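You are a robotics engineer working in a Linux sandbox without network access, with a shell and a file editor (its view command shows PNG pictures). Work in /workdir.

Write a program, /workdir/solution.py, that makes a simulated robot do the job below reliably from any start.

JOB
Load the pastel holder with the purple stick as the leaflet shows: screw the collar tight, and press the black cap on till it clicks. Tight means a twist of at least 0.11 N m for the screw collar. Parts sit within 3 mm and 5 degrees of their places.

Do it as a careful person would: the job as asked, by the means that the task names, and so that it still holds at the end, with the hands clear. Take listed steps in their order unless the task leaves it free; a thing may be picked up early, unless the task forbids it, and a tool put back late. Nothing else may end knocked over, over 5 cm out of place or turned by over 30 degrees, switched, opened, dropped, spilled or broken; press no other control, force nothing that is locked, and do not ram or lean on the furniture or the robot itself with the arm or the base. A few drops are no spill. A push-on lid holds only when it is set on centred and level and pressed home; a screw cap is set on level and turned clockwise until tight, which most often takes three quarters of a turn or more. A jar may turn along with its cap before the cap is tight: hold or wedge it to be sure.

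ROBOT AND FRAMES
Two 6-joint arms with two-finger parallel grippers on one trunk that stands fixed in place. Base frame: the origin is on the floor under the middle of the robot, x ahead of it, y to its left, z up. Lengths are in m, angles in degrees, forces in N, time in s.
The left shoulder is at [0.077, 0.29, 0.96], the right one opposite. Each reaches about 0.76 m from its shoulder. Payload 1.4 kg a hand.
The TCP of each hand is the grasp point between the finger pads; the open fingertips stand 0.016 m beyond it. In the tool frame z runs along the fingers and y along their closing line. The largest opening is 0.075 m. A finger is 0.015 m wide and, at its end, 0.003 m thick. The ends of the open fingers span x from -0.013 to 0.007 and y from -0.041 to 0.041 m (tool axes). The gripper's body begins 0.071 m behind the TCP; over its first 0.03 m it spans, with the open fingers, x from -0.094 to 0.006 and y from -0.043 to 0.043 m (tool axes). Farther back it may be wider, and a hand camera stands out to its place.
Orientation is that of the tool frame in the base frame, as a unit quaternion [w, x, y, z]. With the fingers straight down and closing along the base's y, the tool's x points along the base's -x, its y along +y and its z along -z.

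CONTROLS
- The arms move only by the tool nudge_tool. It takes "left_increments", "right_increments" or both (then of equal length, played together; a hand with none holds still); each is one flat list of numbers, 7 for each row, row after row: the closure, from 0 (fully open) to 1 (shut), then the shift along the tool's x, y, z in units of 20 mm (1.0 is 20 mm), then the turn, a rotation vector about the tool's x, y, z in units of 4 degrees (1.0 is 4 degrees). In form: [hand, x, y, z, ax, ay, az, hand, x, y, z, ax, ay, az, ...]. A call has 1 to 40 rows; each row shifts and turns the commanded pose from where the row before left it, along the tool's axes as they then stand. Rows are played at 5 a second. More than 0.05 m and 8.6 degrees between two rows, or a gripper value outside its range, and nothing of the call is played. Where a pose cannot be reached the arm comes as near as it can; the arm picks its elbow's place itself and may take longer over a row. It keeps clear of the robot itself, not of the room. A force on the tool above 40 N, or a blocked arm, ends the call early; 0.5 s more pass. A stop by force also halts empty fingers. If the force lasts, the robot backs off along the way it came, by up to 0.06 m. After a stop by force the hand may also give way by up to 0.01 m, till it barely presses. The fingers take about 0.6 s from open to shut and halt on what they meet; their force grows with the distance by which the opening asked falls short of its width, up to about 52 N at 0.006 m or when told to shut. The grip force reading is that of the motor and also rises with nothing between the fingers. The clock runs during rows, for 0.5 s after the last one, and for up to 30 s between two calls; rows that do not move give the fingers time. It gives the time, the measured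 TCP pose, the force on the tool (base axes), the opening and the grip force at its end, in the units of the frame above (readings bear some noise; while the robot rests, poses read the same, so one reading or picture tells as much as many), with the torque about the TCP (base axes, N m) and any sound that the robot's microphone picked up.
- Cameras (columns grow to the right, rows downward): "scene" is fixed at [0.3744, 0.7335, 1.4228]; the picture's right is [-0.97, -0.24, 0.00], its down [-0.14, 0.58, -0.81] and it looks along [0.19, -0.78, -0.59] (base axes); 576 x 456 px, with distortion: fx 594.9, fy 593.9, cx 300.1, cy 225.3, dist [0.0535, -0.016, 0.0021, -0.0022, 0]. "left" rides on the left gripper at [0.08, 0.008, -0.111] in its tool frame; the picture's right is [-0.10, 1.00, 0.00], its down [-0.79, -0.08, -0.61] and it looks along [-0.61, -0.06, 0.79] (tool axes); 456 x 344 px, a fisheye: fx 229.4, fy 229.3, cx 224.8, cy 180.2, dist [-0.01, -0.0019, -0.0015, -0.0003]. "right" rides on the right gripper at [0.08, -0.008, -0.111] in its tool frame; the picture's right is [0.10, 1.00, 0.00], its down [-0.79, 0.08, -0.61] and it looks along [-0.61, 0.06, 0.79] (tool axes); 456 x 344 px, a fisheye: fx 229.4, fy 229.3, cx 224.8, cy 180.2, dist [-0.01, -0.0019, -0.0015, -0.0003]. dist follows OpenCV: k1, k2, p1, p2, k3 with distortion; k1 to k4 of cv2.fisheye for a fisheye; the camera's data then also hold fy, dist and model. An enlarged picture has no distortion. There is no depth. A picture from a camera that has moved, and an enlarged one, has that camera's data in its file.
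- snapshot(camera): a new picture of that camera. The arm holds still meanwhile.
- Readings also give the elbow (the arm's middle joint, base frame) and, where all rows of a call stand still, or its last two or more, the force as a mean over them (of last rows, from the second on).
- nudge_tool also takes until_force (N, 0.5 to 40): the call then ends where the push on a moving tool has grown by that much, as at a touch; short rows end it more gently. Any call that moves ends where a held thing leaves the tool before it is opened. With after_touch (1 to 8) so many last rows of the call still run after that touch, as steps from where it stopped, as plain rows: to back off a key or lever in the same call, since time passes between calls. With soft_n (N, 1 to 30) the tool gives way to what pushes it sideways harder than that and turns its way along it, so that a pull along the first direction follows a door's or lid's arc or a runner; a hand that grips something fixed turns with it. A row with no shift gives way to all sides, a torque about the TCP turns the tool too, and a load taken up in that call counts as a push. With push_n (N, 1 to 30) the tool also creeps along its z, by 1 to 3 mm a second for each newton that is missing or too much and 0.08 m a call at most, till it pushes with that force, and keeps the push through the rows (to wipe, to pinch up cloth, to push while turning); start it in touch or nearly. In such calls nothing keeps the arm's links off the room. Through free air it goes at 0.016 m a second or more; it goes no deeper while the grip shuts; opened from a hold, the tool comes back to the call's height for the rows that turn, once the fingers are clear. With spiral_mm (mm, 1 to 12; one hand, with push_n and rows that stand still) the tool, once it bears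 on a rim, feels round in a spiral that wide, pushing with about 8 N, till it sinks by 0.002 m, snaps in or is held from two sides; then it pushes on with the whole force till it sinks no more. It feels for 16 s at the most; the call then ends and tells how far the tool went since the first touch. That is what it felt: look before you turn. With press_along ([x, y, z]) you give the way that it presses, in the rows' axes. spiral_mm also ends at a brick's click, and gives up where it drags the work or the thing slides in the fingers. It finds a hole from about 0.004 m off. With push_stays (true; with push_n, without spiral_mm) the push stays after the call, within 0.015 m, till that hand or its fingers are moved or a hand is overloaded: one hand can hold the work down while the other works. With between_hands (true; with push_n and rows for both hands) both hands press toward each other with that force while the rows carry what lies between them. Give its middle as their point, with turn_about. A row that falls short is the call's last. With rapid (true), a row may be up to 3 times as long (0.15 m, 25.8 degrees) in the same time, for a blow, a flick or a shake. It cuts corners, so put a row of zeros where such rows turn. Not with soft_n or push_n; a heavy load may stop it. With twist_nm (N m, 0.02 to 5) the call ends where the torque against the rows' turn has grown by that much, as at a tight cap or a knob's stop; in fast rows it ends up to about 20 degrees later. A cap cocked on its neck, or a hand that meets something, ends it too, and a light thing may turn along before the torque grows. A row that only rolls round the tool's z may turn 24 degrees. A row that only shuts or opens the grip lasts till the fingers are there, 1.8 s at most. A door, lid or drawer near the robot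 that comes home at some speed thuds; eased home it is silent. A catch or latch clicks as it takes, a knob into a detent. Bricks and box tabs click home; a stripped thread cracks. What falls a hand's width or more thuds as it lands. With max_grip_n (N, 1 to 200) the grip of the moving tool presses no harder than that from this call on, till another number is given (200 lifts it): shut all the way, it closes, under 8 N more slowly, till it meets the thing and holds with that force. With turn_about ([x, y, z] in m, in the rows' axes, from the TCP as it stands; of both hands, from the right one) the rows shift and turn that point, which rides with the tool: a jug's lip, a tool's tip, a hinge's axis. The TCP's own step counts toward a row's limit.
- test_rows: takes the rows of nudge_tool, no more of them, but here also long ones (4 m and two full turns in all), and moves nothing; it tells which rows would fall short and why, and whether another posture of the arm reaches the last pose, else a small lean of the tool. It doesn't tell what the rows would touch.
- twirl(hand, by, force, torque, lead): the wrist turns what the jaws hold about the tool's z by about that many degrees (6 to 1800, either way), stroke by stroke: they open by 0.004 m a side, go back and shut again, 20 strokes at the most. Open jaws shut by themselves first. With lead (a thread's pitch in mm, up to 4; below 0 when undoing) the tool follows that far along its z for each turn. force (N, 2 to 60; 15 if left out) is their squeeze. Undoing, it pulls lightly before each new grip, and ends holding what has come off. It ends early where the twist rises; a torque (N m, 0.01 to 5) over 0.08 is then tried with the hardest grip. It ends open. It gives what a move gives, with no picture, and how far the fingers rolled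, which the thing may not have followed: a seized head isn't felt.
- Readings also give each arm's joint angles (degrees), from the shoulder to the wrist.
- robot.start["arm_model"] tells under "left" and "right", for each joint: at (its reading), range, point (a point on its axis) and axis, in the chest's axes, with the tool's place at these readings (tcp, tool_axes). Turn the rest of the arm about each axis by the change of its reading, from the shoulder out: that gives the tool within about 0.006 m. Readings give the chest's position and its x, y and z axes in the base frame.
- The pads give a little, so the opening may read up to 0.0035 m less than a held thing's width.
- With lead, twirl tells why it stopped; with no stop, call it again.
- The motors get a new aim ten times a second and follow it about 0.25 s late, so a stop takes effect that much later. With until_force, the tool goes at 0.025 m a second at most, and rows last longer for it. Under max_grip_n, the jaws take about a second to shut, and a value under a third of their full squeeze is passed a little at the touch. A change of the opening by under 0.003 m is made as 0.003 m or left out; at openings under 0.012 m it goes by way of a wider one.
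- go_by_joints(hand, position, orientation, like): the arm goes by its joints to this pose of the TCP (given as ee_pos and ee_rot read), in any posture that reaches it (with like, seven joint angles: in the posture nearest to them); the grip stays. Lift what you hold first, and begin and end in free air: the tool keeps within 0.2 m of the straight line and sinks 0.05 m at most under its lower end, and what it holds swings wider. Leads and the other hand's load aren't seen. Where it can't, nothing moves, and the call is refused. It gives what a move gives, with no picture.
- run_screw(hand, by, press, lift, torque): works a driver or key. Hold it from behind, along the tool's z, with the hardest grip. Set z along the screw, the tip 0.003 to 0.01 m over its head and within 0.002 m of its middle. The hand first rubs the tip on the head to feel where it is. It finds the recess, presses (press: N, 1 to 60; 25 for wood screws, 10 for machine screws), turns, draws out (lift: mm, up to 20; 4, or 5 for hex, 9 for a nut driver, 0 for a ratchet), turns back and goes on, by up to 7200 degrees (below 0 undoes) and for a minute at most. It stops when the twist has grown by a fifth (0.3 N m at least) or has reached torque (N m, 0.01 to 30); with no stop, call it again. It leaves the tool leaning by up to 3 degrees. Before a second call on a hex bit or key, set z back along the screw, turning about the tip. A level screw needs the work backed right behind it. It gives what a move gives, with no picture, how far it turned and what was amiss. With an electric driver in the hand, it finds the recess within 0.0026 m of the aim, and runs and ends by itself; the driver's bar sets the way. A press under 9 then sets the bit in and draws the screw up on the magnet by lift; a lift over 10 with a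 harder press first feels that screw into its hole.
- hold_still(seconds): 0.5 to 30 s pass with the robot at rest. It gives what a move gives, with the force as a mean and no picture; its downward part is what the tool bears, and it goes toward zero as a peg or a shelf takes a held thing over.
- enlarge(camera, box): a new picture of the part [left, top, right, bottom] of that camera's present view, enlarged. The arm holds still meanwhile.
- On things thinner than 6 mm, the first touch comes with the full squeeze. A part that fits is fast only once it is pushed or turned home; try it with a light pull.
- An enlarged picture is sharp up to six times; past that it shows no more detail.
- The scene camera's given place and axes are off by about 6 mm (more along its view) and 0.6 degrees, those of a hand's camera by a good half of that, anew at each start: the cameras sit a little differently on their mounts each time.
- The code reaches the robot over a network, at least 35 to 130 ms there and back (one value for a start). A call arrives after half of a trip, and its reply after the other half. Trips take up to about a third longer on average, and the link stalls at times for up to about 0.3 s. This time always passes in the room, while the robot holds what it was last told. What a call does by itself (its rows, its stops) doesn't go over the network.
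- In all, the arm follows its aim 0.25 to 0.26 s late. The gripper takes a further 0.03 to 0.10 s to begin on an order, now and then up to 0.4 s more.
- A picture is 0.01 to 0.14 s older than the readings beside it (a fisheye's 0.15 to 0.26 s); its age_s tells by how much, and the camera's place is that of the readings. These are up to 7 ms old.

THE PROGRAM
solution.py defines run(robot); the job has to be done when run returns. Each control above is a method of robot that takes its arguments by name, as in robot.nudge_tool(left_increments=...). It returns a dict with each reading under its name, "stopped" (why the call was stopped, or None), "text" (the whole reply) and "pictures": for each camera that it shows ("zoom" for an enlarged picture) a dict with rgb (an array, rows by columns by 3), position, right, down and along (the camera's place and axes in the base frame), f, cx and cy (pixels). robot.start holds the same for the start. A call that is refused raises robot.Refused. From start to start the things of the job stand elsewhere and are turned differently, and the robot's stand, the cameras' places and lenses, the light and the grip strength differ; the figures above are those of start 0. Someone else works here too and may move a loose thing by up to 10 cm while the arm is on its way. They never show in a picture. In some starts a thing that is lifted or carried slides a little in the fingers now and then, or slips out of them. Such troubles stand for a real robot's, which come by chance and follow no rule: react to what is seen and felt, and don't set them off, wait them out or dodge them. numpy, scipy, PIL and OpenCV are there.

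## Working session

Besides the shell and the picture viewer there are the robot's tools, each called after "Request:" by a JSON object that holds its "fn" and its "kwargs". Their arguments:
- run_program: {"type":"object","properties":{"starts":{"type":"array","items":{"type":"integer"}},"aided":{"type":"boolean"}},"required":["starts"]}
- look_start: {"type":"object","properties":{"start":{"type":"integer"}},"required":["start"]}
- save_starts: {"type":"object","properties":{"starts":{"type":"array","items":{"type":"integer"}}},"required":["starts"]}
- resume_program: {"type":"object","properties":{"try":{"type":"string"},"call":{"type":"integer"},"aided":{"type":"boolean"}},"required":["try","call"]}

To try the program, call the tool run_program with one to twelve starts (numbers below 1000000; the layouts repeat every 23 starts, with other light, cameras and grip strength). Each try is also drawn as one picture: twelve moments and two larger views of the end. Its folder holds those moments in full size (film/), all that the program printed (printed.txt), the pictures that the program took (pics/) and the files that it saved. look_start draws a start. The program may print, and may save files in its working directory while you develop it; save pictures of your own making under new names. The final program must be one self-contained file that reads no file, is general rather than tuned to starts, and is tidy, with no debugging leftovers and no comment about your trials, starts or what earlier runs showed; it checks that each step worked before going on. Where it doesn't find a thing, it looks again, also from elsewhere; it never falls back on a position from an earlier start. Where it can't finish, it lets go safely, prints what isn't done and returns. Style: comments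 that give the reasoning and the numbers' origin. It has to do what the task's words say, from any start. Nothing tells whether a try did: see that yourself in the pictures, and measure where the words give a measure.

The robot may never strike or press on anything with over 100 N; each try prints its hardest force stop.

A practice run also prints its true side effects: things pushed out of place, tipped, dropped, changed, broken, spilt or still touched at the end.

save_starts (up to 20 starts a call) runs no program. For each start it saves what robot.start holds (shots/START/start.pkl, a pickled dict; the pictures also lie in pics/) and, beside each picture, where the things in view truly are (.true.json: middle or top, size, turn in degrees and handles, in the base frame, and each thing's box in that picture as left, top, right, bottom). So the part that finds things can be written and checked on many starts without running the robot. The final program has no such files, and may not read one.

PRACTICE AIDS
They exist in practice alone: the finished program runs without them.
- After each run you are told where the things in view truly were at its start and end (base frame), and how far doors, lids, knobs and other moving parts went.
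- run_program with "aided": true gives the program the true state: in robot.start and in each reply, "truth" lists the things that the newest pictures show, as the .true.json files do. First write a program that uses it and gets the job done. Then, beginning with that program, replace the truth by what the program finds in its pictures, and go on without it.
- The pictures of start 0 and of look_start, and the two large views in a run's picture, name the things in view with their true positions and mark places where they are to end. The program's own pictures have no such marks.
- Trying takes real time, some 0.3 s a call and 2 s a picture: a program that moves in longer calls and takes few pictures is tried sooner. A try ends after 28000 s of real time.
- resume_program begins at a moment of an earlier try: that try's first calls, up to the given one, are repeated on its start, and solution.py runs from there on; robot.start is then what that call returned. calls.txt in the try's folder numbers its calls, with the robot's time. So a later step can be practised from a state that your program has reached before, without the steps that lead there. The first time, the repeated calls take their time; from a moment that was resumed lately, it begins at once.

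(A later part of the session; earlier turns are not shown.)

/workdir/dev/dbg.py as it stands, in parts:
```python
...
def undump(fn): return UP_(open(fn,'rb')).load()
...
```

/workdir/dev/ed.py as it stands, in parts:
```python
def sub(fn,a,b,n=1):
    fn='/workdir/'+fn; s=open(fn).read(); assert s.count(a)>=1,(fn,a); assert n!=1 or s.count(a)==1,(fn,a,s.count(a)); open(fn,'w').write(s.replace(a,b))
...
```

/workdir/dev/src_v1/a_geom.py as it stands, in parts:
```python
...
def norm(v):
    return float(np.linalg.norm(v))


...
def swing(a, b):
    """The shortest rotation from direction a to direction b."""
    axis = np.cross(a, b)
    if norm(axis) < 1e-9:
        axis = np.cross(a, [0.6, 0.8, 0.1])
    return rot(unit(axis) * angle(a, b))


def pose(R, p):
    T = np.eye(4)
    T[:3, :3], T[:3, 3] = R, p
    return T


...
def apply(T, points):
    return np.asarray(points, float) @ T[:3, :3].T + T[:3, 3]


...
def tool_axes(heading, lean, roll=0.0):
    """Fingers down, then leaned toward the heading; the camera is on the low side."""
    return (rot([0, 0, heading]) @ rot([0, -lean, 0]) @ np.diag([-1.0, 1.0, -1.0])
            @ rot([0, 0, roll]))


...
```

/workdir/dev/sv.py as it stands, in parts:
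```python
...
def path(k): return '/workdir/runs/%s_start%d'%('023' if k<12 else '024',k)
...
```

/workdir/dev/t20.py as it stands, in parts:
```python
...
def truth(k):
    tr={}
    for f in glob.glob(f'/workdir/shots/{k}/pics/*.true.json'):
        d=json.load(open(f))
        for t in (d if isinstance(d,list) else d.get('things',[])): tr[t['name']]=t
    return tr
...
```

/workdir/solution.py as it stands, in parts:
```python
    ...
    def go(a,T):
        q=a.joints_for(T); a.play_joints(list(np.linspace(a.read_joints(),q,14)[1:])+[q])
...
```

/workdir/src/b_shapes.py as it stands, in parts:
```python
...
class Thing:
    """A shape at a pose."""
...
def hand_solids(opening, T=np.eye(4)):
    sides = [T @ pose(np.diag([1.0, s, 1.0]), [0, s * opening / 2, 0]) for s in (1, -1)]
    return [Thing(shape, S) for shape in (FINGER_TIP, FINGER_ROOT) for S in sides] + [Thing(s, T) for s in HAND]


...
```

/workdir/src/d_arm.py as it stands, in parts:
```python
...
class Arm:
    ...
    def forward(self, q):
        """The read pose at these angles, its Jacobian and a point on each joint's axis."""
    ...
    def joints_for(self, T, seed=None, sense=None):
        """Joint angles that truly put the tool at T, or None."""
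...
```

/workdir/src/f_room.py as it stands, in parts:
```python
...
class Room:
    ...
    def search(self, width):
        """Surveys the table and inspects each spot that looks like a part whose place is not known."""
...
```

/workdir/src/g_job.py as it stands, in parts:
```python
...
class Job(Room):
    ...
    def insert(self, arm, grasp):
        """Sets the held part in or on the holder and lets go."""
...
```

```bash
cd /workdir; cat src/g_job.py
```

```text
# ---------------------------------------------------------------- the job

# Where each part's close fit begins: its height on the part, the part whose top it meets there,
# and how nearly it is aimed at that: about half of what the gap and the chamfers allow.
FITS = {COLLET: (-0.014, BARREL, 0.7 * MM), STICK: (-0.0275, COLLET, 0.6 * MM),
        COLLAR: (0.0045, STICK, 0.45 * MM), CAP: (-0.018, COLLAR, 0.5 * MM)}
GRIP_FORCE = {COLLET: 20, STICK: 12, COLLAR: 25, CAP: 20}
PITCH_OF_THREAD = 1.5 * MM
TURNING_OPENING = 0.060
TIGHT = 0.20  # N m as read: the 0.11 that is asked, and 0.09 for the wrist's own friction
FINGERTIPS = np.array([0.007, 0.0, 0.016])  # the lowest point of the leaning hand, in the tool frame


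class GiveUp(Exception):
    """A step has been tried often enough."""


class Job(Room):
    """The steps of the job."""

    def __init__(self, robot):
        super().__init__(robot)
        self.offered = set()  # the parts that were last taken to the holder
        self.tries = 0

    # ------------------------------------------------------------ planning

    def plan(self, part, may_insert=True):
        """(cost, arm, grasp on the part, grasp where it goes, None or the part where it is laid down).

        A part goes straight into the holder if one grasp serves at both ends. Else it is first laid
        down on a free spot, turned so that the next grasp will.
        """
        shape, arms = part.shape, list(self.arms.values())
        obstacles, grasps = self.things(shape), GRASPS[shape]
        # To go in, a hold must keep the shut fingers off the holder till the part is 7 mm from its seat.
        seat = self.on_axis(shape, RESTS[shape] + 0.007)
        under = [self.on_axis(s, SEATS[s]) for s in (BARREL, *PARTS[:PARTS.index(shape)])]
        fitting = ((clearance(seat.T @ grasps[:, 0], hand_solids(2 * shape.radius), under) > 1.5 * MM)
                   & (np.abs(grasps[:, 0, 2, 1]) < 0.7))
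        puts = np.array([grasp_costs(arm, seat, self.around(shape), fitting, upward=True) for arm in arms])
        # With the camera on the low side and the hand leaning by 35 degrees, it sees the fit best.
        puts += 0.1 * np.abs(np.arctan2(-grasps[..., 2, 0], -grasps[..., 2, 2]) - 35 * DEG)
        takes = np.array([grasp_costs(arm, part, obstacles, np.ones(len(grasps), bool)) for arm in arms])

        def best(takes, goals):
            total = takes.min(2) + goals.min(2) + HOLD_COSTS[shape]
            a, k = np.unravel_index(total.argmin(), total.shape)
            return total[a, k], arms[a], grasps[k, takes[a, k].argmin()], grasps[k, goals[a, k].argmin()]

        plans = [(*best(takes, puts + (0 if may_insert else np.inf)), None)]
        if plans[0][0] > 1.8:
            useful = np.isfinite(takes.min(2)) | np.isfinite(puts.min(2))
            for rest in self.resting_places(shape, obstacles):
                lays = np.array([grasp_costs(arm, rest, obstacles, rows) for arm, rows in zip(arms, useful)])
                cost, *plan = best(takes, lays)
                rolls = 0.3 * (rest.axis[2] < 0.5)
                plans.append((cost + 1.0 + rolls + 2 * min(best(lays, puts)[0], 3), *plan, rest))
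        return min(plans, key=lambda plan: plan[0])

    def resting_places(self, shape, obstacles):
        """The part upright and lying in each direction, on the free spot that is easiest for each arm."""
        spots = apply(self.rig.board, [(x, y, 0) for x in (-0.08, -0.06, -0.03, 0.0) for y in np.arange(-0.18, 0.19, 0.02)])
        room = np.min([o.gap(spots + 0.01 * UP) for o in obstacles[1:]], 0)
        for arm in self.arms.values():
            reach = np.linalg.norm((spots - arm.base)[:, :2], axis=1)
            spot = spots[np.argmin(np.abs(reach - 0.36) + 8 * np.maximum(0.06 - room, 0))]
            for axis in (UP, *(level(heading) for heading in np.radians(np.arange(0, 360, 45)))):
                yield resting(shape, spot, axis, BOARD_Z)

    # ------------------------------------------------------------ taking and laying down

    def take(self, arm, part, grasp):
        shape = part.shape
        T = part.T @ grasp
        self.park(self.other(arm))
        arm.closure = 1 - (span(shape, grasp) + SPARE) / OPEN
        self.travel(arm, shifted(T, 0.045 * way_out(T)))
        self.orient(arm.hand)
        for distance in (0.03, 0.008):  # a second look, for it may be moved while the hand is on its way
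            found = self.confirm(arm, part)
            if found is None or norm(found.at - part.at) > 0.012 or angle(found.axis, part.axis) > 12 * DEG:
                del self.loose[shape]
                raise Trouble(f'the {shape.name} is no longer where it was')
            T = shifted(turned(T, swing(part.axis, found.axis), part.at), found.at - part.at)
            part = self.loose[shape] = found
            arm.move(shifted(T, distance * way_out(T)), step=0.008)
        arm.aim(PAD * UP, apply(T, PAD * UP), 1.0 * MM)
        arm.sink(PAD * UP, apply(T, PAD * UP)[2])
        del self.loose[shape]
        arm.grip(0, GRIP_FORCE[shape], rows=6)
        held = part.moved(inverse(arm.tool()))
        # The pads have centred it and set it square to the closing line.
        square = np.array([1, 0, 1]) if abs(held.axis[1]) < 0.7 else np.array([0, 1, 0])
        self.held[arm] = standing(shape, held.at * [1, 0, 1], held.axis * square)
        self.check_hold(arm)
        arm.move(shifted(arm.tool(), 0.04 * UP))

    def holds(self, arm):
        """Whether the fingers still stand as wide as the part; the pads give by up to 3.5 mm."""
        part = self.held.get(arm)
        return part is not None and -4 * MM < arm.opening - span(part.shape, inverse(part.T)) < 1.5 * MM

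    def check_hold(self, arm):
        if not self.holds(arm):
            raise Trouble(f'the {self.held[arm].shape.name} is not in the fingers')

    def let_go(self, arm):
        self.held.pop(arm, None)
        width = arm.opening
        if arm.closure == 1 and width > 5 * MM:
            arm.grip(width + 0.008, rows=2)
            arm.grip(width + SPARE, rows=1)
        T = arm.tool()
        arm.move(shifted(T, 0.05 * way_out(T)), step=0.008)

    def holding_pose(self, arm, near, point, goal, axis):
        """The tool pose, turned like near, that has the held part along the axis and a point of it at the goal."""
        T = turned(near, swing(self.held[arm].moved(near).axis, axis), near[:3, 3])
        return shifted(T, goal - apply(T, point))

    def lay(self, arm, rest, grasp):
        middle = self.held[arm].at
        T = self.holding_pose(arm, rest.T @ grasp, middle, rest.at, rest.axis)
        self.travel(arm, shifted(T, 0.04 * UP))
        self.orient(arm.hand)
        self.check_hold(arm)
        arm.move(shifted(T, 0.008 * UP))
        arm.sink(middle, rest.at[2] - 0.5 * MM)
        self.let_go(arm)

    def lay_aside(self, arm):
        """Lays the held part down in whichever way is easiest."""
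        held = self.held[arm]
        shape, obstacles = held.shape, self.things()
        # The row of grasps that is most like the present hold has the same axis and middle in the tool frame.
        in_hand = np.linalg.inv(GRASPS[shape][:, 0])
        row = np.argmin(np.linalg.norm(in_hand[:, :3, 2] - held.axis, axis=1)
                        + 10 * np.linalg.norm(in_hand[:, :3, 3] - held.at, axis=1))
        costs = [(grasp_costs(arm, rest, obstacles, np.arange(len(in_hand)) == row)[row], rest)
                 for rest in self.resting_places(shape, obstacles)]
        spins, rest = min(costs, key=lambda option: option[0].min())
        self.lay(arm, rest, GRASPS[shape][row, spins.argmin()])

    def recover(self):
        """After a mishap: lays down what is still held and takes both hands away."""
        for arm in sorted(self.arms.values(), key=self.holds):
            for step in (self.unload, self.park):
                try:
                    step(arm)
                except Trouble as trouble:
                    print(trouble)

    def unload(self, arm):
        arm.relax()
        if self.holds(arm):
            arm.move(shifted(arm.tool(), 0.04 * UP), step=0.006)
            self.lay_aside(arm)
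        elif arm in self.held or arm.tool()[2, 3] < 0.92:
            self.let_go(arm)

    # ------------------------------------------------------------ putting in

    def insert(self, arm, grasp):
        """Sets the held part in or on the holder and lets go."""
        shape = self.held[arm].shape
        near = self.on_axis(shape, SEATS[shape]).T @ grasp
        height, mate, play = FITS[shape]
        stack = self.stack()
        top = max(stack.values(), key=lambda part: part.end(1)[2])

        def hover(gap):
            return self.holding_pose(arm, near, self.held[arm].end(-1), top.end(1) + gap * UP, UP)

        self.travel(arm, hover(0.028))
        self.orient(arm.hand)
        self.watch(arm, stack[mate].end(1), azimuth(near[:3, 2] - near[:3, 0]))
        aims = misses = unseen = 0
        for _ in range(20):
            self.check_hold(arm)
            unseen = 0 if self.gauge(arm, stack) else unseen + 1
            if unseen > 1:
                raise Trouble(f'the {shape.name} is not seen as it should be in the fingers')
            held, tool = self.held[arm], arm.tool()
            tip, mouth = held.at + height * held.axis, stack[mate].end(1)
            above = apply(tool, held.end(-1))[2] - top.end(1)[2]
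            if above > 0.02 or angle(held.moved(tool).axis, UP) > (3 if above > 0 else 6) * DEG:
                arm.move(shifted(tool, max(0.008 - above, 0) * UP), hover(0.012), step=0.004)
            elif shape in (COLLAR, CAP) and above > 0:  # these first pass over the stick, with 4 mm of room or more
                arm.aim(held.end(-1), top.end(1), 1.2 * MM)
                arm.sink(held.end(-1), top.end(1)[2] - 0.003)
                arm.move(self.holding_pose(arm, near, tip, mouth + 0.006 * UP, UP), step=0.003)
            elif aims < 2 and arm.miss(tip, mouth) > (1.2 + 0.4 * aims) * play:
                arm.aim(tip, mouth, play)
                aims += 1
            else:
                if misses > 1:  # the measurement itself may be off: feel round it
                    arm.aim(tip, mouth + 1.5 * play * level(2.2 * misses), 0.35 * MM)
                if arm.sink(tip, mouth[2] - 0.005) < 2 * MM:
                    break
                arm.rise(0.006)
                aims, misses = 0, misses + 1
        else:
            raise Trouble(f'the {shape.name} does not go on')
        # On down, till it is nearly seated or the fingers nearly touch the holder.
        T = self.holding_pose(arm, near, held.at, flat(mouth) + (stack[BARREL].at[2] + RESTS[shape]) * UP, UP)
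        for gap in np.arange(1 * MM, arm.tool()[2, 3] - T[2, 3] - 1 * MM, 1 * MM):
            if clearance(shifted(T, gap * UP)[None], hand_solids(arm.opening), stack.values())[0] > 1.5 * MM:
                arm.move(shifted(T, gap * UP), step=0.003)
                break
        self.let_go(arm)

    def sits(self, shape):
        """Looks whether the part sits in its place. One that sits too high is noted, to be taken off again."""
        part, height = self.seat_of(shape)
        if part is not None and height < RESTS[shape] + 2 * MM:
            self.seated[shape] = RESTS[shape]
        elif part is not None:
            self.loose[shape] = part
        return shape in self.seated

    def shift(self, shape, may_insert):
        """Takes the part and puts it in the holder or on a better spot."""
        part = self.find(shape)
        cost, arm, grasp, goal_grasp, rest = self.plan(part, may_insert and shape not in self.doubtful)
        if not np.isfinite(cost):
            raise Trouble(f'no hand can take the {shape.name} where it is')
        self.take(arm, part, grasp)
        if rest is None:
            self.offered.add(shape)
            self.insert(arm, goal_grasp)
        else:
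            self.lay(arm, rest, goal_grasp)
            self.inspect([shape], rest.at)

    def fit(self, shape):
        """Takes the part from wherever it is into the holder."""
        while not (shape in self.offered and shape not in self.loose and self.sits(shape)):
            self.offered.discard(shape)
            self.count_try()
            self.track_board()
            self.shift(shape, True)

    def make_room(self):
        """Moves those parts to a free spot that the holder would hem in once it has grown."""
        for index, shape in enumerate(PARTS):
            if shape in self.loose and index > 0:
                now = self.loose, self.seated
                self.loose = {s: part for s, part in self.loose.items() if s in PARTS[index:]}
                self.seated = {s: SEATS[s] for s in (BARREL, *PARTS[:index])}
                later = self.plan(self.loose[shape])[0]
                self.loose, self.seated = now
                if not np.isfinite(later) and np.isfinite(self.plan(self.loose[shape], False)[0]):
                    self.shift(shape, False)

    # ------------------------------------------------------------ screwing and pressing

    def collar_pose(self, heading, lean):
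        return self.stack()[COLLAR].T @ grasp_pose(HOLD_HEIGHTS[COLLAR][0], lean, heading)

    def sweep(self, leans, most):
        """The arm and lean that can turn the collar farthest, with the first and last heading."""
        headings = np.radians(np.arange(110, -111, -5))
        options = []
        for arm in self.arms.values():
            for lean in leans:
                poses = np.array([self.collar_pose(heading, lean) for heading in headings])
                costs = pose_costs(arm, poses, TURNING_OPENING, self.around(), way_out(poses))
                for first, last in zip(*np.triu_indices(len(headings), 3)):
                    span = headings[first] - headings[last]
                    if span <= most + DEG:
                        options.append((0.3 * costs[first:last + 1].max() - span, arm, lean, headings[first], headings[last]))
        cost, *best = min(options, key=lambda option: option[0])
        if not np.isfinite(cost):
            raise Trouble('no hand can turn the collar')
        return best

    def screw(self):
        """Runs the collar down, stroke by stroke. The barrel is loose in its socket: a push on the
        collar keeps it from turning along.
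        """
        arm, lean, first, last = self.sweep(np.radians([35, 45]), 115 * DEG)
        self.park(self.other(arm))
        arm.closure = 1 - TURNING_OPENING / OPEN
        for heading in (last, first):
            T = self.collar_pose(heading, lean)
            self.travel(arm, shifted(T, 0.05 * way_out(T)))
            self.orient(arm.hand)
        arc = np.linspace(first, last, 2 + int((first - last) / (5 * DEG)))
        left = self.seated[COLLAR] - SEATS[COLLAR]
        strokes = int(np.ceil(1.08 * left / PITCH_OF_THREAD * 2 * np.pi / (first - last)))
        push = (-9 * UP, PAD * UP)
        for stroke in range(strokes):
            arm.move(*[self.collar_pose(h, lean) for h in (arc[::-1] if stroke else arc[:1])], turn=7 * DEG)
            arm.grip(0, 200, rows=2)
            arm.press(push, 0.25, 1)
            arm.follow(arm.line(*[self.collar_pose(h, lean) for h in arc[1:]], turn=6 * DEG), push)
            arm.press(push, 0.75, 0)
            arm.grip(TURNING_OPENING, rows=1)
            self.seated[COLLAR] -= left / strokes
        self.let_go(arm)

    def tighten(self):
        """Wedges the barrel in its socket with a push down and aside, and turns. Returns the least of two twists."""
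        arm, lean, first, last = self.sweep(np.radians([30, 35, 40]), 40 * DEG)
        self.park(self.other(arm))
        arm.closure = 1 - TURNING_OPENING / OPEN
        T = self.collar_pose(first, lean)
        self.travel(arm, shifted(T, 0.04 * way_out(T)))
        twists = []
        for _ in range(2):
            arm.move(T, step=0.008)
            arm.grip(0, 200, rows=2)
            push = (7 * unit(flat(T[:3, 3] - arm.base)) - 20 * UP, PAD * UP)
            arm.press(push, 0.15, 0.6)
            for _ in range(2):
                arm.press(push, 1, 1)
            wedged = arm.tool()
            middle = apply(wedged, PAD * UP)
            axis = unit(middle - self.stack()[BARREL].end(-1))
            arm.follow(arm.line(*[turned(wedged, rot(axis * a), middle) for a in np.linspace(0, last - first, 12)[1:]]), push)
            twists.append(arm.reading('ft_torque')[2])
            arm.press(push, 0.75, 0)
            arm.grip(TURNING_OPENING, rows=1)
        self.let_go(arm)
        return min(twists)

    def fasten(self):
        """Screws the collar till it is seen to be down and felt to be tight."""
        while True:
            self.count_try()
            self.track_board()
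            if self.seated[COLLAR] > SEATS[COLLAR] + 0.1 * MM:
                self.screw()
            twist = self.tighten()
            _, height = self.seat_of(COLLAR)
            if height is None:
                raise Trouble('the collar is not seen on the barrel')
            if twist > TIGHT and height < SEATS[COLLAR] + 0.8 * MM:
                self.seated[COLLAR] = SEATS[COLLAR]
                return
            self.seated[COLLAR] = np.clip(height, SEATS[COLLAR] + 0.5 * MM, RESTS[COLLAR])

    def press_cap(self):
        """Presses on the cap's middle with the fingertips, harder and harder, till it clicks."""
        while not any('snap' in sound or 'click' in sound for sound in self.rig.sounds):
            self.count_try()
            cap = self.stack()[CAP]
            options = [(arm, shifted(pose(R, cap.end(1)), -R @ FINGERTIPS))
                       for lean in np.radians(np.arange(10, 50, 5)) for arm in self.arms.values()
                       for R in [tool_axes(azimuth(cap.at - arm.base), lean)]]
            # The more upright the hand, the less its soft wrist gives way.
            arm, T = min(options, key=lambda o: pose_costs(o[0], o[1][None], 0.008, self.around(), UP)[0]
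                         + 2 * angle(o[1][:3, 2], -UP))
            self.park(self.other(arm))
            arm.closure = 1 - 0.008 / OPEN
            self.travel(arm, shifted(T, 0.03 * UP))
            self.orient(arm.hand)
            arm.move(shifted(T, 0.008 * UP))
            arm.aim(FINGERTIPS, cap.end(1), 1.0 * MM)
            arm.sink(FINGERTIPS, cap.end(1)[2] - 1 * MM)
            heard = len(self.rig.sounds)
            for force in (6, 10, 14, 18, 22, 26):
                arm.press((-force * UP, FINGERTIPS), 1, 1)
                if len(self.rig.sounds) > heard:
                    break
            arm.relax()
            arm.rise(0.04)

    # ------------------------------------------------------------ the whole

    def count_try(self):
        self.tries += 1
        if self.tries > 12:
            raise GiveUp

    def persist(self, step, *arguments):
        """Does the step, beginning anew after each mishap."""
        self.tries = 0
        while True:
            try:
                return step(*arguments)
            except Trouble as trouble:
                print(trouble)
                self.recover()
                self.count_try()


def run(robot):
    job = Job(robot)
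    steps = [('finding the parts', job.find, COLLET),
             ('making room', job.make_room),
             ('putting the collet in', job.fit, COLLET),
             ('putting the purple stick in', job.fit, STICK),
             ('setting the collar on', job.fit, COLLAR),
             ('screwing the collar tight', job.fasten),
             ('setting the cap on', job.fit, CAP),
             ('pressing the cap home', job.press_cap)]
    try:
        job.locate_board()
    except Trouble as trouble:
        print(f'Nothing is done: {trouble}.')
        return
    try:
        while steps:
            job.persist(*steps[0][1:])
            steps.pop(0)
    except GiveUp:
        print('Not done:', ', '.join(name for name, *_ in steps))
    job.recover()
```

```bash
cd /workdir; cat dev/full.py dev/dbg.py dev/ed.py dev/sol_full.py dev/mont.py; cat solution.py
```

```text
from dbg import *
def instrument(spy):
    S.print=lambda *a: (spy.p('PRINT',*a),print(*[str(x)[:110] for x in a]))
    def shown(s): spy.show('collet','purple','collar','cap','barrel','board')
    def loose(s): spy.p('   LOOSE',fmt(s.loose),[x.name for x in s.doubtful])
    trace(spy,S.Job,['fit','plan','take','lay','insert','screw','tighten','sweep','press_cap','fasten','sits','seat_of','inspect','search','confirm','recover','gauge','lay_aside','make_room','track_board'],
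          {**{k:shown for k in('sits','seat_of','search','press_cap')},'inspect':loose})
    trace(spy,S.Arm,['sink','miss']); trace(spy,S.Rig,['calibrate','calibrate_mount','board_shift']); hook_fits(spy)
    rec=S.recognise
    def recognise(views,shapes,point,reach,floors,others):
        spy.k+=1; dump(([slim(v) for v in views],shapes,point,reach,floors,others,dict(spy.truth)),'rec%03d.pkl'%spy.k)
        r=rec(views,shapes,point,reach,floors,others); spy.p('  REC',spy.k,fmt(r))
        cv2.imwrite('rec%03d.jpg'%spy.k,np.hstack([cv2.resize(draw(v,[r[2]]),(560,560)) for v in views])); return r
    S.recognise=recognise
    uv=S.upright_vote
    def vote(views,part):
        r=uv(views,part); spy.p('  vote %.1f'%r); return r
    S.upright_vote=vote
    rf=S.Room.refit
    def refit(view,part):
        r=rf(view,part); spy.k+=1; cv2.imwrite('ref%03d.jpg'%spy.k,draw(view,[r])); spy.p('  REFIT',spy.k,fmt(r),fmt(evidence([view],r,()))); return r
    S.Room.refit=staticmethod(refit)
    per=S.Job.persist
    def persist(self,step,*a):
        ck(self,step.__name__+''.join('_'+x.name.split()[-1] for x in a)); return per(self,step,*a)
    S.Job.persist=persist
def go(robot):
    spy=Spy(robot); instrument(spy)
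    try: S.run(spy)
    except Exception: spy.p(traceback.format_exc()); print(traceback.format_exc()[-300:])
    spy.p('END')
def resume(robot,fn,steps):
    spy,j=unck(robot,fn); instrument(spy); j.rig.reply=robot.start
    try:
        for n,*a in steps: j.persist(getattr(j,n),*a)
        j.recover()
    except Exception: spy.p(traceback.format_exc()); print(traceback.format_exc()[-300:])
    spy.p('END')
"""dev harness: concatenates src/*.py, logs calls, checkpoints"""
import glob,pickle,sys,time,os,numpy as np,cv2,copy,types,traceback
def load(src='/workdir/src'):
    m=types.ModuleType('sol'); sys.modules['sol']=m
    code=''.join(open(f).read()+'\n\n' for f in sorted(glob.glob(src+'/*.py')))
    fn='/tmp/sol_cat_%d.py'%os.getuid(); open(fn,'w').write(code)
    exec(compile(code,fn,'exec'),m.__dict__); return m
S=load(); globals().update({k:v for k,v in S.__dict__.items() if not k.startswith('__')})
np.set_printoptions(precision=1,suppress=True,linewidth=220)
SHAPES=['BARREL','COLLET','STICK','COLLAR','CAP','BOARD','BLOCK','RACK','LEAFLET','FINGER_TIP','FINGER_ROOT','FOREARM']
NAMES={BARREL:'holder barrel',COLLET:'collet',STICK:'purple pastel stick',COLLAR:'screw collar',CAP:'holder cap'}
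class PK(pickle.Pickler):
    def persistent_id(s,o):
        if isinstance(o,(Convex,Turned)):
            for n in SHAPES:
                if o is getattr(S,n): return n
            for i,h in enumerate(S.HAND):
                if o is h: return i
        if isinstance(o,Spy): return 'spy'
class UP_(pickle.Unpickler):
    def persistent_load(s,n): return None if n=='spy' else S.HAND[n] if isinstance(n,int) else getattr(S,n)
def dump(o,fn):
    with open(fn,'wb') as f: PK(f).dump(o)
def undump(fn): return UP_(open(fn,'rb')).load()
class Spy:
    def __init__(s,robot,n=0):
        s.r=robot; s.start=robot.start; s.Refused=robot.Refused; s.n=n; s.f=open('log.txt','w'); s.truth={}; s.take(robot.start); s.quiet=False; s.k=0; s.t0=time.time()
    def take(s,r):
        for t in r.get('truth') or []: s.truth[t['name']]=t
    def p(s,*a): print(*a,file=s.f); s.f.flush()
    def __getattr__(s,name):
        def f(**kw):
            r=getattr(s.r,name)(**kw); s.n+=1; s.take(r)
            if 't' in r and (not s.quiet or r['stopped']):
                hs=[h for h in('left','right') if h+'_increments' in kw or kw.get('hand')==h] or ['left','right']
                ex={k:v for k,v in r.items() if not k.startswith(('left_','right_','chest','left joints','right joints','stop')) and k not in('text','t','pictures','truth')}
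                for h in hs: s.p('   #%d t%.0f %s%s'%(s.n,r['t'],h[0],'' if name=='nudge_tool' else ' '+name),np.array(r[h+'_ee_pos'])*1e3,'F',np.array(r.get(h+'_mean force',r[h+'_contact_force'])),'M',r[h+'_ft_torque'],'op %.0f/%.0f'%(r[h+'_opening']*1e3,r[h+'_grasp_force']),('STOP '+r['stopped']) if r['stopped'] else '',ex or '')
            return r
        return f
    def show(s,*names):
        s.p('   TRUE',*['%s %s y%d t%d |'%(n.split()[-1],np.array(t['centre'])*1e3,t['yaw'],t['tilt']) for n,t in s.truth.items() if any(k in n for k in names)])
def draw(view,things,scale=1,others=(),color=(0,0,255)):
    im=cv2.resize(np.clip(view.rgb[...,::-1],0,255).astype(np.uint8),None,fx=scale,fy=scale,interpolation=cv2.INTER_CUBIC)
    for t in things:
        P,_=shown_edges(view,t,(*things,*others))
        for u in view.project(P): cv2.circle(im,tuple(int(round(a*4)) for a in (u+.5)*scale-.5),3,color,-1,cv2.LINE_AA,2)
    return im
def wire(view,things,im=None,color=(0,255,255),scale=1):
    if im is None: im=cv2.resize(np.clip(view.rgb[...,::-1],0,255).astype(np.uint8),None,fx=scale,fy=scale,interpolation=cv2.INTER_CUBIC)
    for t in things:
        if not hasattr(t.shape,'corners'): continue
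        C=t.shape.corners; on=np.abs(C@t.shape.planes[:,:3].T+t.shape.planes[:,3])<2e-5
        for i in range(len(C)):
            for j in range(i):
                if (on[i]&on[j]).sum()>=2:
                    u=(view.project(apply(t.T,np.linspace(C[i],C[j],8)))+.5)*scale-.5
                    if np.abs(u).max()<5000: cv2.polylines(im,[np.round(u*4).astype(np.int32)],False,color,1,cv2.LINE_AA,2)
    return im
def gam(im,g=0.55): return (255*(im/255.)**g).astype(np.uint8)
def last(): return sorted(glob.glob('/workdir/runs/*'))[-1]
def true_thing(t,shape):
    ax=np.cos(t['tilt']*DEG)*UP+np.sin(t['tilt']*DEG)*level(t['yaw']*DEG)
    return standing(shape,np.array(t['centre']),ax)
def slim(view):
    v=copy.copy(view); v.rgb=np.clip(np.round(v.rgb),0,255).astype(np.uint8); v.smooth=None; v.__dict__.pop('cache',None); return v
def fat(v):
    v.rgb=v.rgb.astype(np.float32); v.smooth=cv2.GaussianBlur(v.rgb,(0,0),0.7 if v.model else 1.0); return v
def fmt(x):
    if isinstance(x,Thing): return '%s%s%s'%(x.shape.name.split()[-1],x.at*1e3,x.axis*100)
    if isinstance(x,Turned): return x.name
    if isinstance(x,Arm): return x.hand
    if isinstance(x,(float,np.floating)): return '%.4f'%x
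    if isinstance(x,np.ndarray): return ('T%s z%s x%s'%(x[:3,3]*1e3,x[:3,2]*100,x[:3,0]*100)) if x.shape==(4,4) else str(x*1e3) if x.size<8 else 'arr'
    if isinstance(x,(list,tuple)): return '('+', '.join(fmt(y) for y in x)+')'
    if isinstance(x,dict): return fmt(list(x.values()))
    if isinstance(x,View): return 'view'
    return str(x)
def trace(spy,cls,names,after=None):
    for n in names:
        if not hasattr(cls,n): continue
        def mk(n,f):
            def g(self,*a,**k):
                if cls is S.Job: spy.p('>',n,*[fmt(x) for x in a],'#%d'%spy.n)
                t=time.process_time(); r=f(self,*a,**k); spy.p('<' if cls is S.Job else '  <',n,fmt(r),'cpu %.1f'%(time.process_time()-t))
                if after and n in after: after[n](self)
                return r
            g.__name__=n
            return g
        setattr(cls,n,mk(n,getattr(cls,n)))
def hook_fits(spy,save=True):
    f=S.fit_things
    def g(views,things,cov,reach,others=(),**kw):
        big=len(things)>1
        if big and save: spy.k+=1; dump(([slim(v) for v in views],things,cov,reach,others,dict(spy.truth)),'fit%03d.pkl'%spy.k)
        r=f(views,things,cov,reach,others,**kw)
        if big:
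            if save: cv2.imwrite('fit%03d.jpg'%spy.k,np.hstack([cv2.resize(draw(v,things),(560,560)) for v in views]))
            spy.p('  FIT',spy.k,r*100)
            for t in things:
                u=spy.truth.get(NAMES[t.shape]); spy.p('       ',fmt(t),*(['true',np.array(u['centre'])*1e3,u['tilt']] if u else []))
        return r
    S.fit_things=g
def ck(j,name,**extra):
    spy=j.rig.robot; dump((spy.n,j,extra),'ck_%s.pkl'%name); spy.p('CHECKPOINT',name,'call',spy.n)
def unck(robot,fn):
    n,j,extra=undump('/workdir/runs/'+fn); spy=Spy(robot,n) if robot else None; j.rig.robot=spy
    return spy,j
def sub(fn,a,b,n=1):
    fn='/workdir/'+fn; s=open(fn).read(); assert s.count(a)>=1,(fn,a); assert n!=1 or s.count(a)==1,(fn,a,s.count(a)); open(fn,'w').write(s.replace(a,b))
def cut(fn,a,b,new):
    "replace from a (included) up to b (excluded)"
    fn='/workdir/'+fn; s=open(fn).read(); assert s.count(a)==1,(a,s.count(a)); i=s.index(a); k=s.index(b,i+1) if b else len(s); open(fn,'w').write(s[:i]+new+s[k:])
import sys; sys.path.insert(0,'/workdir/dev')
from full import *
def run(robot): go(robot)
import sys,numpy as np,cv2
def mont(files,out,cols=3,w=576,h=456,label=True):
    ims=[]
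    for f in files:
        im=cv2.imread(f) if isinstance(f,str) else f
        s=min(w/im.shape[1],h/im.shape[0])
        im=cv2.resize(im,None,fx=s,fy=s,interpolation=cv2.INTER_AREA if s<1 else cv2.INTER_CUBIC)
        c=np.zeros((h,w,3),np.uint8); c[:min(h,im.shape[0]),:min(w,im.shape[1])]=im[:h,:w]
        if label and isinstance(f,str): cv2.putText(c,f.split('/')[-1][:-4],(5,15),0,0.5,(0,0,255),1)
        ims.append(c)
    while len(ims)%cols: ims.append(ims[0]*0)
    cv2.imwrite(out,np.vstack([np.hstack(ims[i:i+cols]) for i in range(0,len(ims),cols)]))
if __name__=='__main__':
    mont(sys.argv[4:],'/workdir/dev/out/m.png',int(sys.argv[1]),int(sys.argv[2]),int(sys.argv[3]))
import sys,re; sys.path.insert(0,'/workdir/dev')
from dbg import *
def run(robot):
    spy=Spy(robot); spy.quiet=True; g=Rig(spy); rng=np.random.default_rng(2); L,R=g.arms['left'],g.arms['right']; out=[]
    def go(a,T):
        q=a.joints_for(T); a.play_joints(list(np.linspace(a.read_joints(),q,14)[1:])+[q])
    go(L,pose(tool_axes(0.3,10*DEG),L.base+[.2,.07,.09]))
    for n,(p,h,l) in enumerate([((.27,-.21,1.01),.4,10),((.47,-.05,.98),30,40),((.5,0,.98),50,82),((.5,-.05,.98),50,-10)]):
        go(R,pose(tool_axes(h*DEG,l*DEG),np.array(p)))
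        for i in range(45):
            while True:
                T=pose(tool_axes(rng.uniform(-100,0)*DEG,rng.uniform(0,85)*DEG),np.array(p)+rng.uniform([-.1,-.1,-.2],[.1,.12,.05]))
                q=L.joints_for(T)
                if q is not None and L.strain(T[None])[0]<1: break
            q0=L.read_joints(); path=[q0+(q-q0)*s for s in np.r_[np.linspace(0,.5,9)[1:],np.linspace(.5,1,33)[1:]]]
            rows=[]; c=L.command
            for k in path:
                T=L.forward(k)[0]; step=inverse(c)@T; rows+=[0,*(step[:3,3]/.02),*(rotvec(step[:3,:3])/(4*DEG))]; c=T
            r=robot.test_rows(left_increments=[float(v) for v in rows])
            if i<4 and n<2: spy.p({k:v for k,v in r.items() if k!='truth'})
            out.append((R.read_joints(),path,r['text']))
    dump((g.arms,out),'guard.pkl')
```

```bash
cd /workdir; cat runs/031_start0/log.txt | cut -c1-600 | head -30; for s in 0 1 3 4 5 6 8 9 12 16 18 21; do echo "== $s"; grep -E "^PRINT|^END|Traceback" runs/030_start$s/log.txt | cut -c1-160 | head -30; tail -3 runs/030_start$s/log.txt | cut -c1-100; done
```

```text
{'stopped': None, 'text': 'left hand would fall short: row 34, 35, 36, 37 (row 34: the arm would meet the other arm; short by 0.014 m and 1.0 degrees; another posture of the arm reaches the last pose)', 'left hand would fall short': 'row 34, 35, 36, 37 (row 34: the arm would meet the other arm; short by 0.014 m and 1.0 degrees; another posture of the arm reaches the last pose)', 'pictures': {}}
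{'stopped': None, 'text': 'every row is in reach', 'every row is in reach': '', 'pictures': {}}
{'stopped': None, 'text': 'every row is in reach', 'every row is in reach': '', 'pictures': {}}
{'stopped': None, 'text': 'every row is in reach', 'every row is in reach': '', 'pictures': {}}
{'stopped': None, 'text': 'every row is in reach', 'every row is in reach': '', 'pictures': {}}
{'stopped': None, 'text': 'every row is in reach', 'every row is in reach': '', 'pictures': {}}
{'stopped': None, 'text': 'every row is in reach', 'every row is in reach': '', 'pictures': {}}
{'stopped': None, 'text': 'left hand would fall short: row 27, 28, 29, 30, 31, 32, 33, 34, 35, 36, 37, 38, 39, 40 (row 27: the arm would meet the other arm; short by 0.005 m and 1.0 degrees; no clear posture reaches the last pose from here; it does with the tool turned by [-1.0, -8.0, 12.0] degrees about the base axes)', 'left hand would fall short': 'row 27, 28, 29, 30, 31, 32, 33, 34, 35, 36, 37, 38, 39, 40 (row 27: the arm would meet the other arm; short by 0.005 m and 1.0 degrees; no clear posture reaches the last pose from here; it does with the tool turned by [-1.0, -8.0, 12.0] degrees a
== 0
PRINT no hand can take the collet where it is
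PRINT no hand can take the collet where it is
PRINT no hand can take the collet where it is
PRINT no hand can take the collet where it is
PRINT no hand can take the collet where it is
PRINT no hand can take the collet where it is
PRINT Not done: putting the collet in, putting the purple stick in, setting the collar on, screwing the collar tight, setting the cap on, pressing the cap home
END
   #87 t135 r [ 263.7 -220.8 1008.8] F [-0.1 -0.  -0.2] M [-0.02, -0.02, -0.01] op 75/0  
< recover None cpu 0.0
END
== 1
PRINT a move was refused: it found no way there; nothing moved
PRINT the cap is no longer where it was
PRINT a move was refused: it found no way there; nothing moved
PRINT the cap is no longer where it was
PRINT a move was refused: it found no way there; nothing moved
PRINT the cap is no longer where it was
PRINT a move was refused: it found no way there; nothing moved
PRINT the cap is no longer where it was
PRINT a move was refused: it found no way there; nothing moved
PRINT the cap is no longer where it was
PRINT a move was refused: it found no way there; nothing moved
PRINT the cap is no longer where it was
PRINT Not done: setting the cap on, pressing the cap home
END
   #531 t867 r [ 279.8 -197.3 1009.8] F [-0.5 -0.2 -0. ] M [0.01, -0.01, 0.03] op 75/0  
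< recover None cpu 0.0
END
== 3
Traceback (most recent call last):
END
KeyError: 'yaw'

END
== 4
PRINT the collet is no longer where it was
PRINT the right arm was stopped: stopped in row 7 (right hand): the held thing left the tool; the commanded pose is now the measured one
PRINT the collar is no longer where it was
PRINT the cap is no longer where it was
PRINT the cap is no longer where it was
PRINT the cap is no longer where it was
PRINT the cap is no longer where it was
PRINT the cap is no longer where it was
PRINT the cap is no longer where it was
PRINT Not done: setting the cap on, pressing the cap home
END
   #780 t1338 r [ 281.6 -220.9 1010.4] F [-0.1  0.1  0.1] M [0.0, 0.0, -0.01] op 46/0  
< recover None cpu 0.0
END
== 5
PRINT a move was refused: it found no way there; nothing moved
END
   #381 t670 r [ 272.3 -213.6 1010.1] F [-0.3 -0.1  0.1] M [0.01, -0.02, 0.01] op 44/0  
< recover None cpu 0.1
END
== 6
PRINT no second view of the holder can be had
PRINT the cap is no longer where it was
PRINT the cap is no longer where it was
PRINT the cap is no longer where it was
PRINT the cap is no longer where it was
PRINT the cap is no longer where it was
PRINT Not done: setting the cap on, pressing the cap home
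END
   #623 t1074 r [ 257.7 -199.2 1013. ] F [-0.2 -0.4 -0.3] M [0.01, 0.02, 0.01] op 45/0  
< recover None cpu 0.0
END
== 8
PRINT a move was refused: it found no way there; nothing moved
PRINT a move was refused: it found no way there; nothing moved
PRINT the purple stick is no longer where it was
PRINT the purple stick is no longer where it was
PRINT the purple stick is no longer where it was
PRINT the purple stick is no longer where it was
PRINT the purple stick is no longer where it was
PRINT the purple stick is no longer where it was
PRINT Not done: putting the purple stick in, setting the collar on, screwing the collar tight, setting the cap on, pressing the cap home
END
   #344 t512 r [ 272.9 -214.5 1013.4] F [0.1 0.3 0.3] M [0.03, -0.01, -0.02] op 75/0  
< recover None cpu 0.0
END
== 9
END
   #390 t695 r [ 262.8 -224.2 1007.5] F [ 0.5 -0.  -0.1] M [0.01, 0.0, -0.01] op 45/0  
< recover None cpu 0.1
END
== 12
PRINT the right arm was stopped: stopped in row 7 (right hand): the held thing left the tool; the commanded pose is now the measured one
END
   #475 t804 r [ 272.7 -215.9 1006.3] F [ 0.  -0.2 -0. ] M [0.01, 0.01, 0.0] op 74/0  
< recover None cpu 0.1
END
== 16
PRINT the cap is no longer where it was
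PRINT the cap is no longer where it was
PRINT the cap is not seen as it should be in the fingers
PRINT the cap is no longer where it was
PRINT the cap is no longer where it was
PRINT the cap is no longer where it was
PRINT Not done: setting the cap on, pressing the cap home
END
   #725 t1260 r [ 278.7 -225.3 1013.2] F [-0.5  0.1 -0.4] M [0.0, 0.0, 0.02] op 75/0  
< recover None cpu 0.0
END
== 18
END
   #448 t767 r go_by_joints [ 267.8 -216.7 1012.6] F [-0.3  0.5  0.2] M [0.02, 0.02, 0.03] op 8/0  
< recover None cpu 0.1
END
== 21
PRINT a move was refused: it found no way there; nothing moved
PRINT the cap does not go on
END
   #648 t1005 r [ 268.5 -206.6 1009.8] F [0.5 0.3 0.5] M [0.0, 0.02, 0.01] op 75/0  
< recover None cpu 0.1
END
```

```bash
cd /workdir; python - <<'E'
import sys; sys.path.insert(0,'dev')
from ed import *
sub('solution.py',"((.5,0,.98),50,82),((.5,-.05,.98),50,-10)]","((.5,0,.98),50,82),((.42,-.08,.98),45,5),((.45,-.1,.97),0,45),((.52,-.06,.98),75,70)]")
sub('solution.py',"        go(R,pose(tool_axes(h*DEG,l*DEG),np.array(p)))","        if R.joints_for(pose(tool_axes(h*DEG,l*DEG),np.array(p))) is None: continue\n        go(R,pose(tool_axes(h*DEG,l*DEG),np.array(p)))")
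sub('solution.py',"range(45)","range(70)")
sub('dev/dbg.py',"np.array(t['centre'])*1e3,t['yaw'],t['tilt']) for n,t in s.truth.items() if any(k in n for k in names)])","np.array(t['centre'])*1e3,t.get('yaw',0),t.get('tilt',0)) for n,t in s.truth.items() if 'centre' in t and any(k in n for k in names)])")
E
cp solution.py dev/sol_guard.py
```

```text
(no output)
```

Request:
{"fn": "run_program", "kwargs": {"starts": [0], "aided": true}}

```text
start 0: the program ran to its end; ended at 38 s after 356 calls; force stops 0; side effects: none; picture: runs/032_start0/film.png
truly, at the start (base frame, m): collet middle [0.523, 0.067, 0.762], turned -34.0 degrees; purple pastel stick middle [0.651, 0.21, 0.775], turned -68.0 degrees; screw collar middle [0.517, -0.136, 0.76], turned -56.0 degrees; holder cap middle [0.482, -0.055, 0.762], turned -81.0 degrees; orange pastel stick middle [0.587, 0.175, 0.775], turned -90.0 degrees; holder barrel middle [0.617, 0.1, 0.8], turned -90.0 degrees; loading board middle [0.587, 0.1, 0.76], turned -90.0 degrees; teal pastel stick middle [0.587, 0.275, 0.775], turned -90.0 degrees
truly, at the end (base frame, m): collet middle [0.523, 0.067, 0.762], turned -34.0 degrees; purple pastel stick middle [0.651, 0.21, 0.775], turned -68.0 degrees; screw collar middle [0.517, -0.136, 0.76], turned -56.0 degrees; holder cap middle [0.482, -0.055, 0.762], turned -81.0 degrees; holder barrel middle [0.617, 0.1, 0.8], turned -90.0 degrees; loading board middle [0.587, 0.1, 0.76], turned -90.0 degrees; orange pastel stick middle [0.587, 0.175, 0.775], turned -90.0 degrees; teal pastel stick middle [0.587, 0.275, 0.775], turned -90.0 degrees; holder leaflet middle [0.842, 0.121, 0.873], turned -98.0 degrees
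```

```bash
cd /workdir/dev; cat > t60.py <<'E'
from dbg import *
import re
arms,out=undump('/workdir/runs/032_start0/guard.pkl')
L,R=arms['left'],arms['right']
def skel(a,q):
    T,_,P=a.forward(q)
    wrist=apply(T,[-.044,0,-.166]); 
    return dict(upper=(P[1],P[2]),fore=(P[2],P[3]),link=(P[3],wrist),motor=(wrist,apply(T,[-.044,0,-.07])),fing=(apply(T,[-.044,0,-.07]),apply(T,[0,0,0])),cam=(apply(T,[-.0,0,-.115]),apply(T,[.08,0,-.111]))),T
def sd(A,B):
    a=np.linspace(*A,25);b=np.linspace(*B,25); return np.linalg.norm(a[:,None]-b[None],axis=-1).min()
def solids(a,q):
    T,_,P=a.forward(q)
    return hand_solids(.075,T)+[Thing(FOREARM,pose(swing(UP,P[3]-P[2]),P[2]))]
def gap(A,B):
    return min(min((b.gap(a.skin).min(),i,j) for i,a in enumerate(A) for j,b in enumerate(B)),min((a.gap(b.skin).min(),i,j) for i,a in enumerate(A) for j,b in enumerate(B)))
print(len(out),sum('other arm' in t for *_,t in out))
res=[];ok=[]
for qr,path,text in out:
    m=re.search(r'\(row (\d+): (.*?);',text)
    SR=solids(R,qr)
    if m and 'other arm' in m.group(2):
        k=int(m.group(1))-1
        A,_=skel(L,path[k]);B,_=skel(R,qr)
        d=sorted((sd(A[i],B[j]),i,j) for i in A for j in B)
        g=gap(solids(L,path[k]),SR); g0=gap(solids(L,path[k-1]),SR)
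        res.append((g[0],g0[0],g[1],g[2],['%.0f %s-%s'%(x*1e3,i,j) for x,i,j in d[:3]]))
    elif not m:
        ok.append(min(gap(solids(L,q),SR) for q in path[-12::3]+[path[-1]]))
for r in sorted(res): print('%.0f %.0f'%(r[0]*1e3,r[1]*1e3),*r[2:])
print([('%.0f'%(o[0]*1e3),o[1],o[2]) for o in sorted(ok)[:25]])
E
python t60.py | awk 'NR<8 || NR%4==0 || NR>150' | tail -90 | cut -c1-400
```

```text
350 137
-30 -20 5 2 ['10 fing-fing', '12 motor-fing', '70 cam-fing']
-29 -20 5 0 ['38 motor-fing', '47 fing-fing', '69 cam-fing']
-28 -25 3 5 ['25 fing-fing', '25 fing-motor', '42 motor-motor']
-28 -29 5 6 ['18 motor-cam', '49 fing-cam', '52 link-cam']
-26 -23 1 5 ['30 fing-motor', '32 fing-fing', '49 fing-cam']
-24 -19 5 4 ['42 fing-fing', '44 fing-motor', '47 motor-fing']
-24 -23 5 4 ['33 motor-motor', '34 fing-motor', '35 motor-fing']
-20 -17 5 0 ['60 motor-fing', '72 fing-fing', '78 link-fing']
-16 -12 6 0 ['35 cam-fing', '54 cam-motor', '54 motor-fing']
-14 -9 5 0 ['31 cam-fing', '33 motor-fing', '44 fing-fing']
-13 -14 4 5 ['27 fing-fing', '48 fing-motor', '51 motor-fing']
-12 -11 3 6 ['71 fing-cam', '71 motor-cam', '84 fing-motor']
-11 -11 4 0 ['65 fing-fing', '66 motor-fing', '89 cam-fing']
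-11 -10 1 4 ['56 fing-fing', '63 fing-motor', '81 motor-motor']
-11 -11 4 2 ['66 fing-fing', '66 motor-fing', '95 motor-motor']
-11 -10 5 2 ['66 fing-fing', '71 motor-fing', '84 motor-motor']
-10 -11 4 0 ['71 fing-fing', '71 motor-fing', '107 link-fing']
-10 -8 5 0 ['53 fing-fing', '53 motor-fing', '102 cam-fing']
-9 -5 5 2 ['61 cam-fing', '71 fing-fing', '75 motor-fing']
-8 -7 5 2 ['8 motor-fing', '30 link-fing', '44 cam-fing']
-6 -3 5 2 ['48 fing-fing', '60 motor-fing', '69 cam-fing']
-5 5 5 0 ['54 motor-fing', '54 fing-fing', '76 cam-fing']
-3 7 3 2 ['109 motor-fing', '109 motor-motor', '109 fing-fing']
-2 8 3 0 ['102 fing-fing', '102 motor-fing', '112 motor-motor']
0 8 3 0 ['99 fing-fing', '100 motor-fing', '120 motor-motor']
2 8 3 0 ['93 fing-fing', '95 motor-fing', '108 motor-motor']
4 10 3 2 ['115 cam-motor', '118 cam-link', '122 cam-cam']
6 12 5 2 ['110 motor-fing', '110 motor-motor', '118 fing-fing']
7 10 3 0 ['103 fing-fing', '103 motor-fing', '143 cam-fing']
8 14 3 0 ['104 link-motor', '104 motor-motor', '104 motor-fing']
10 14 4 0 ['87 motor-fing', '87 fing-fing', '119 cam-fing']
13 26 3 2 ['131 link-link', '131 link-motor', '131 motor-link']
15 23 4 0 ['117 motor-fing', '121 fing-fing', '133 link-fing']
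18 20 5 0 ['102 motor-fing', '108 fing-fing', '118 link-fing']
22 27 4 2 ['135 fing-fing', '135 motor-fing', '136 link-motor']
24 32 5 2 ['121 motor-fing', '122 link-fing', '124 cam-fing']
28 36 7 2 ['134 link-fing', '134 motor-fing', '137 link-motor']
32 35 4 0 ['135 motor-fing', '136 fing-fing', '159 link-fing']
36 41 5 2 ['138 motor-fing', '143 link-fing', '145 fing-fing']
```

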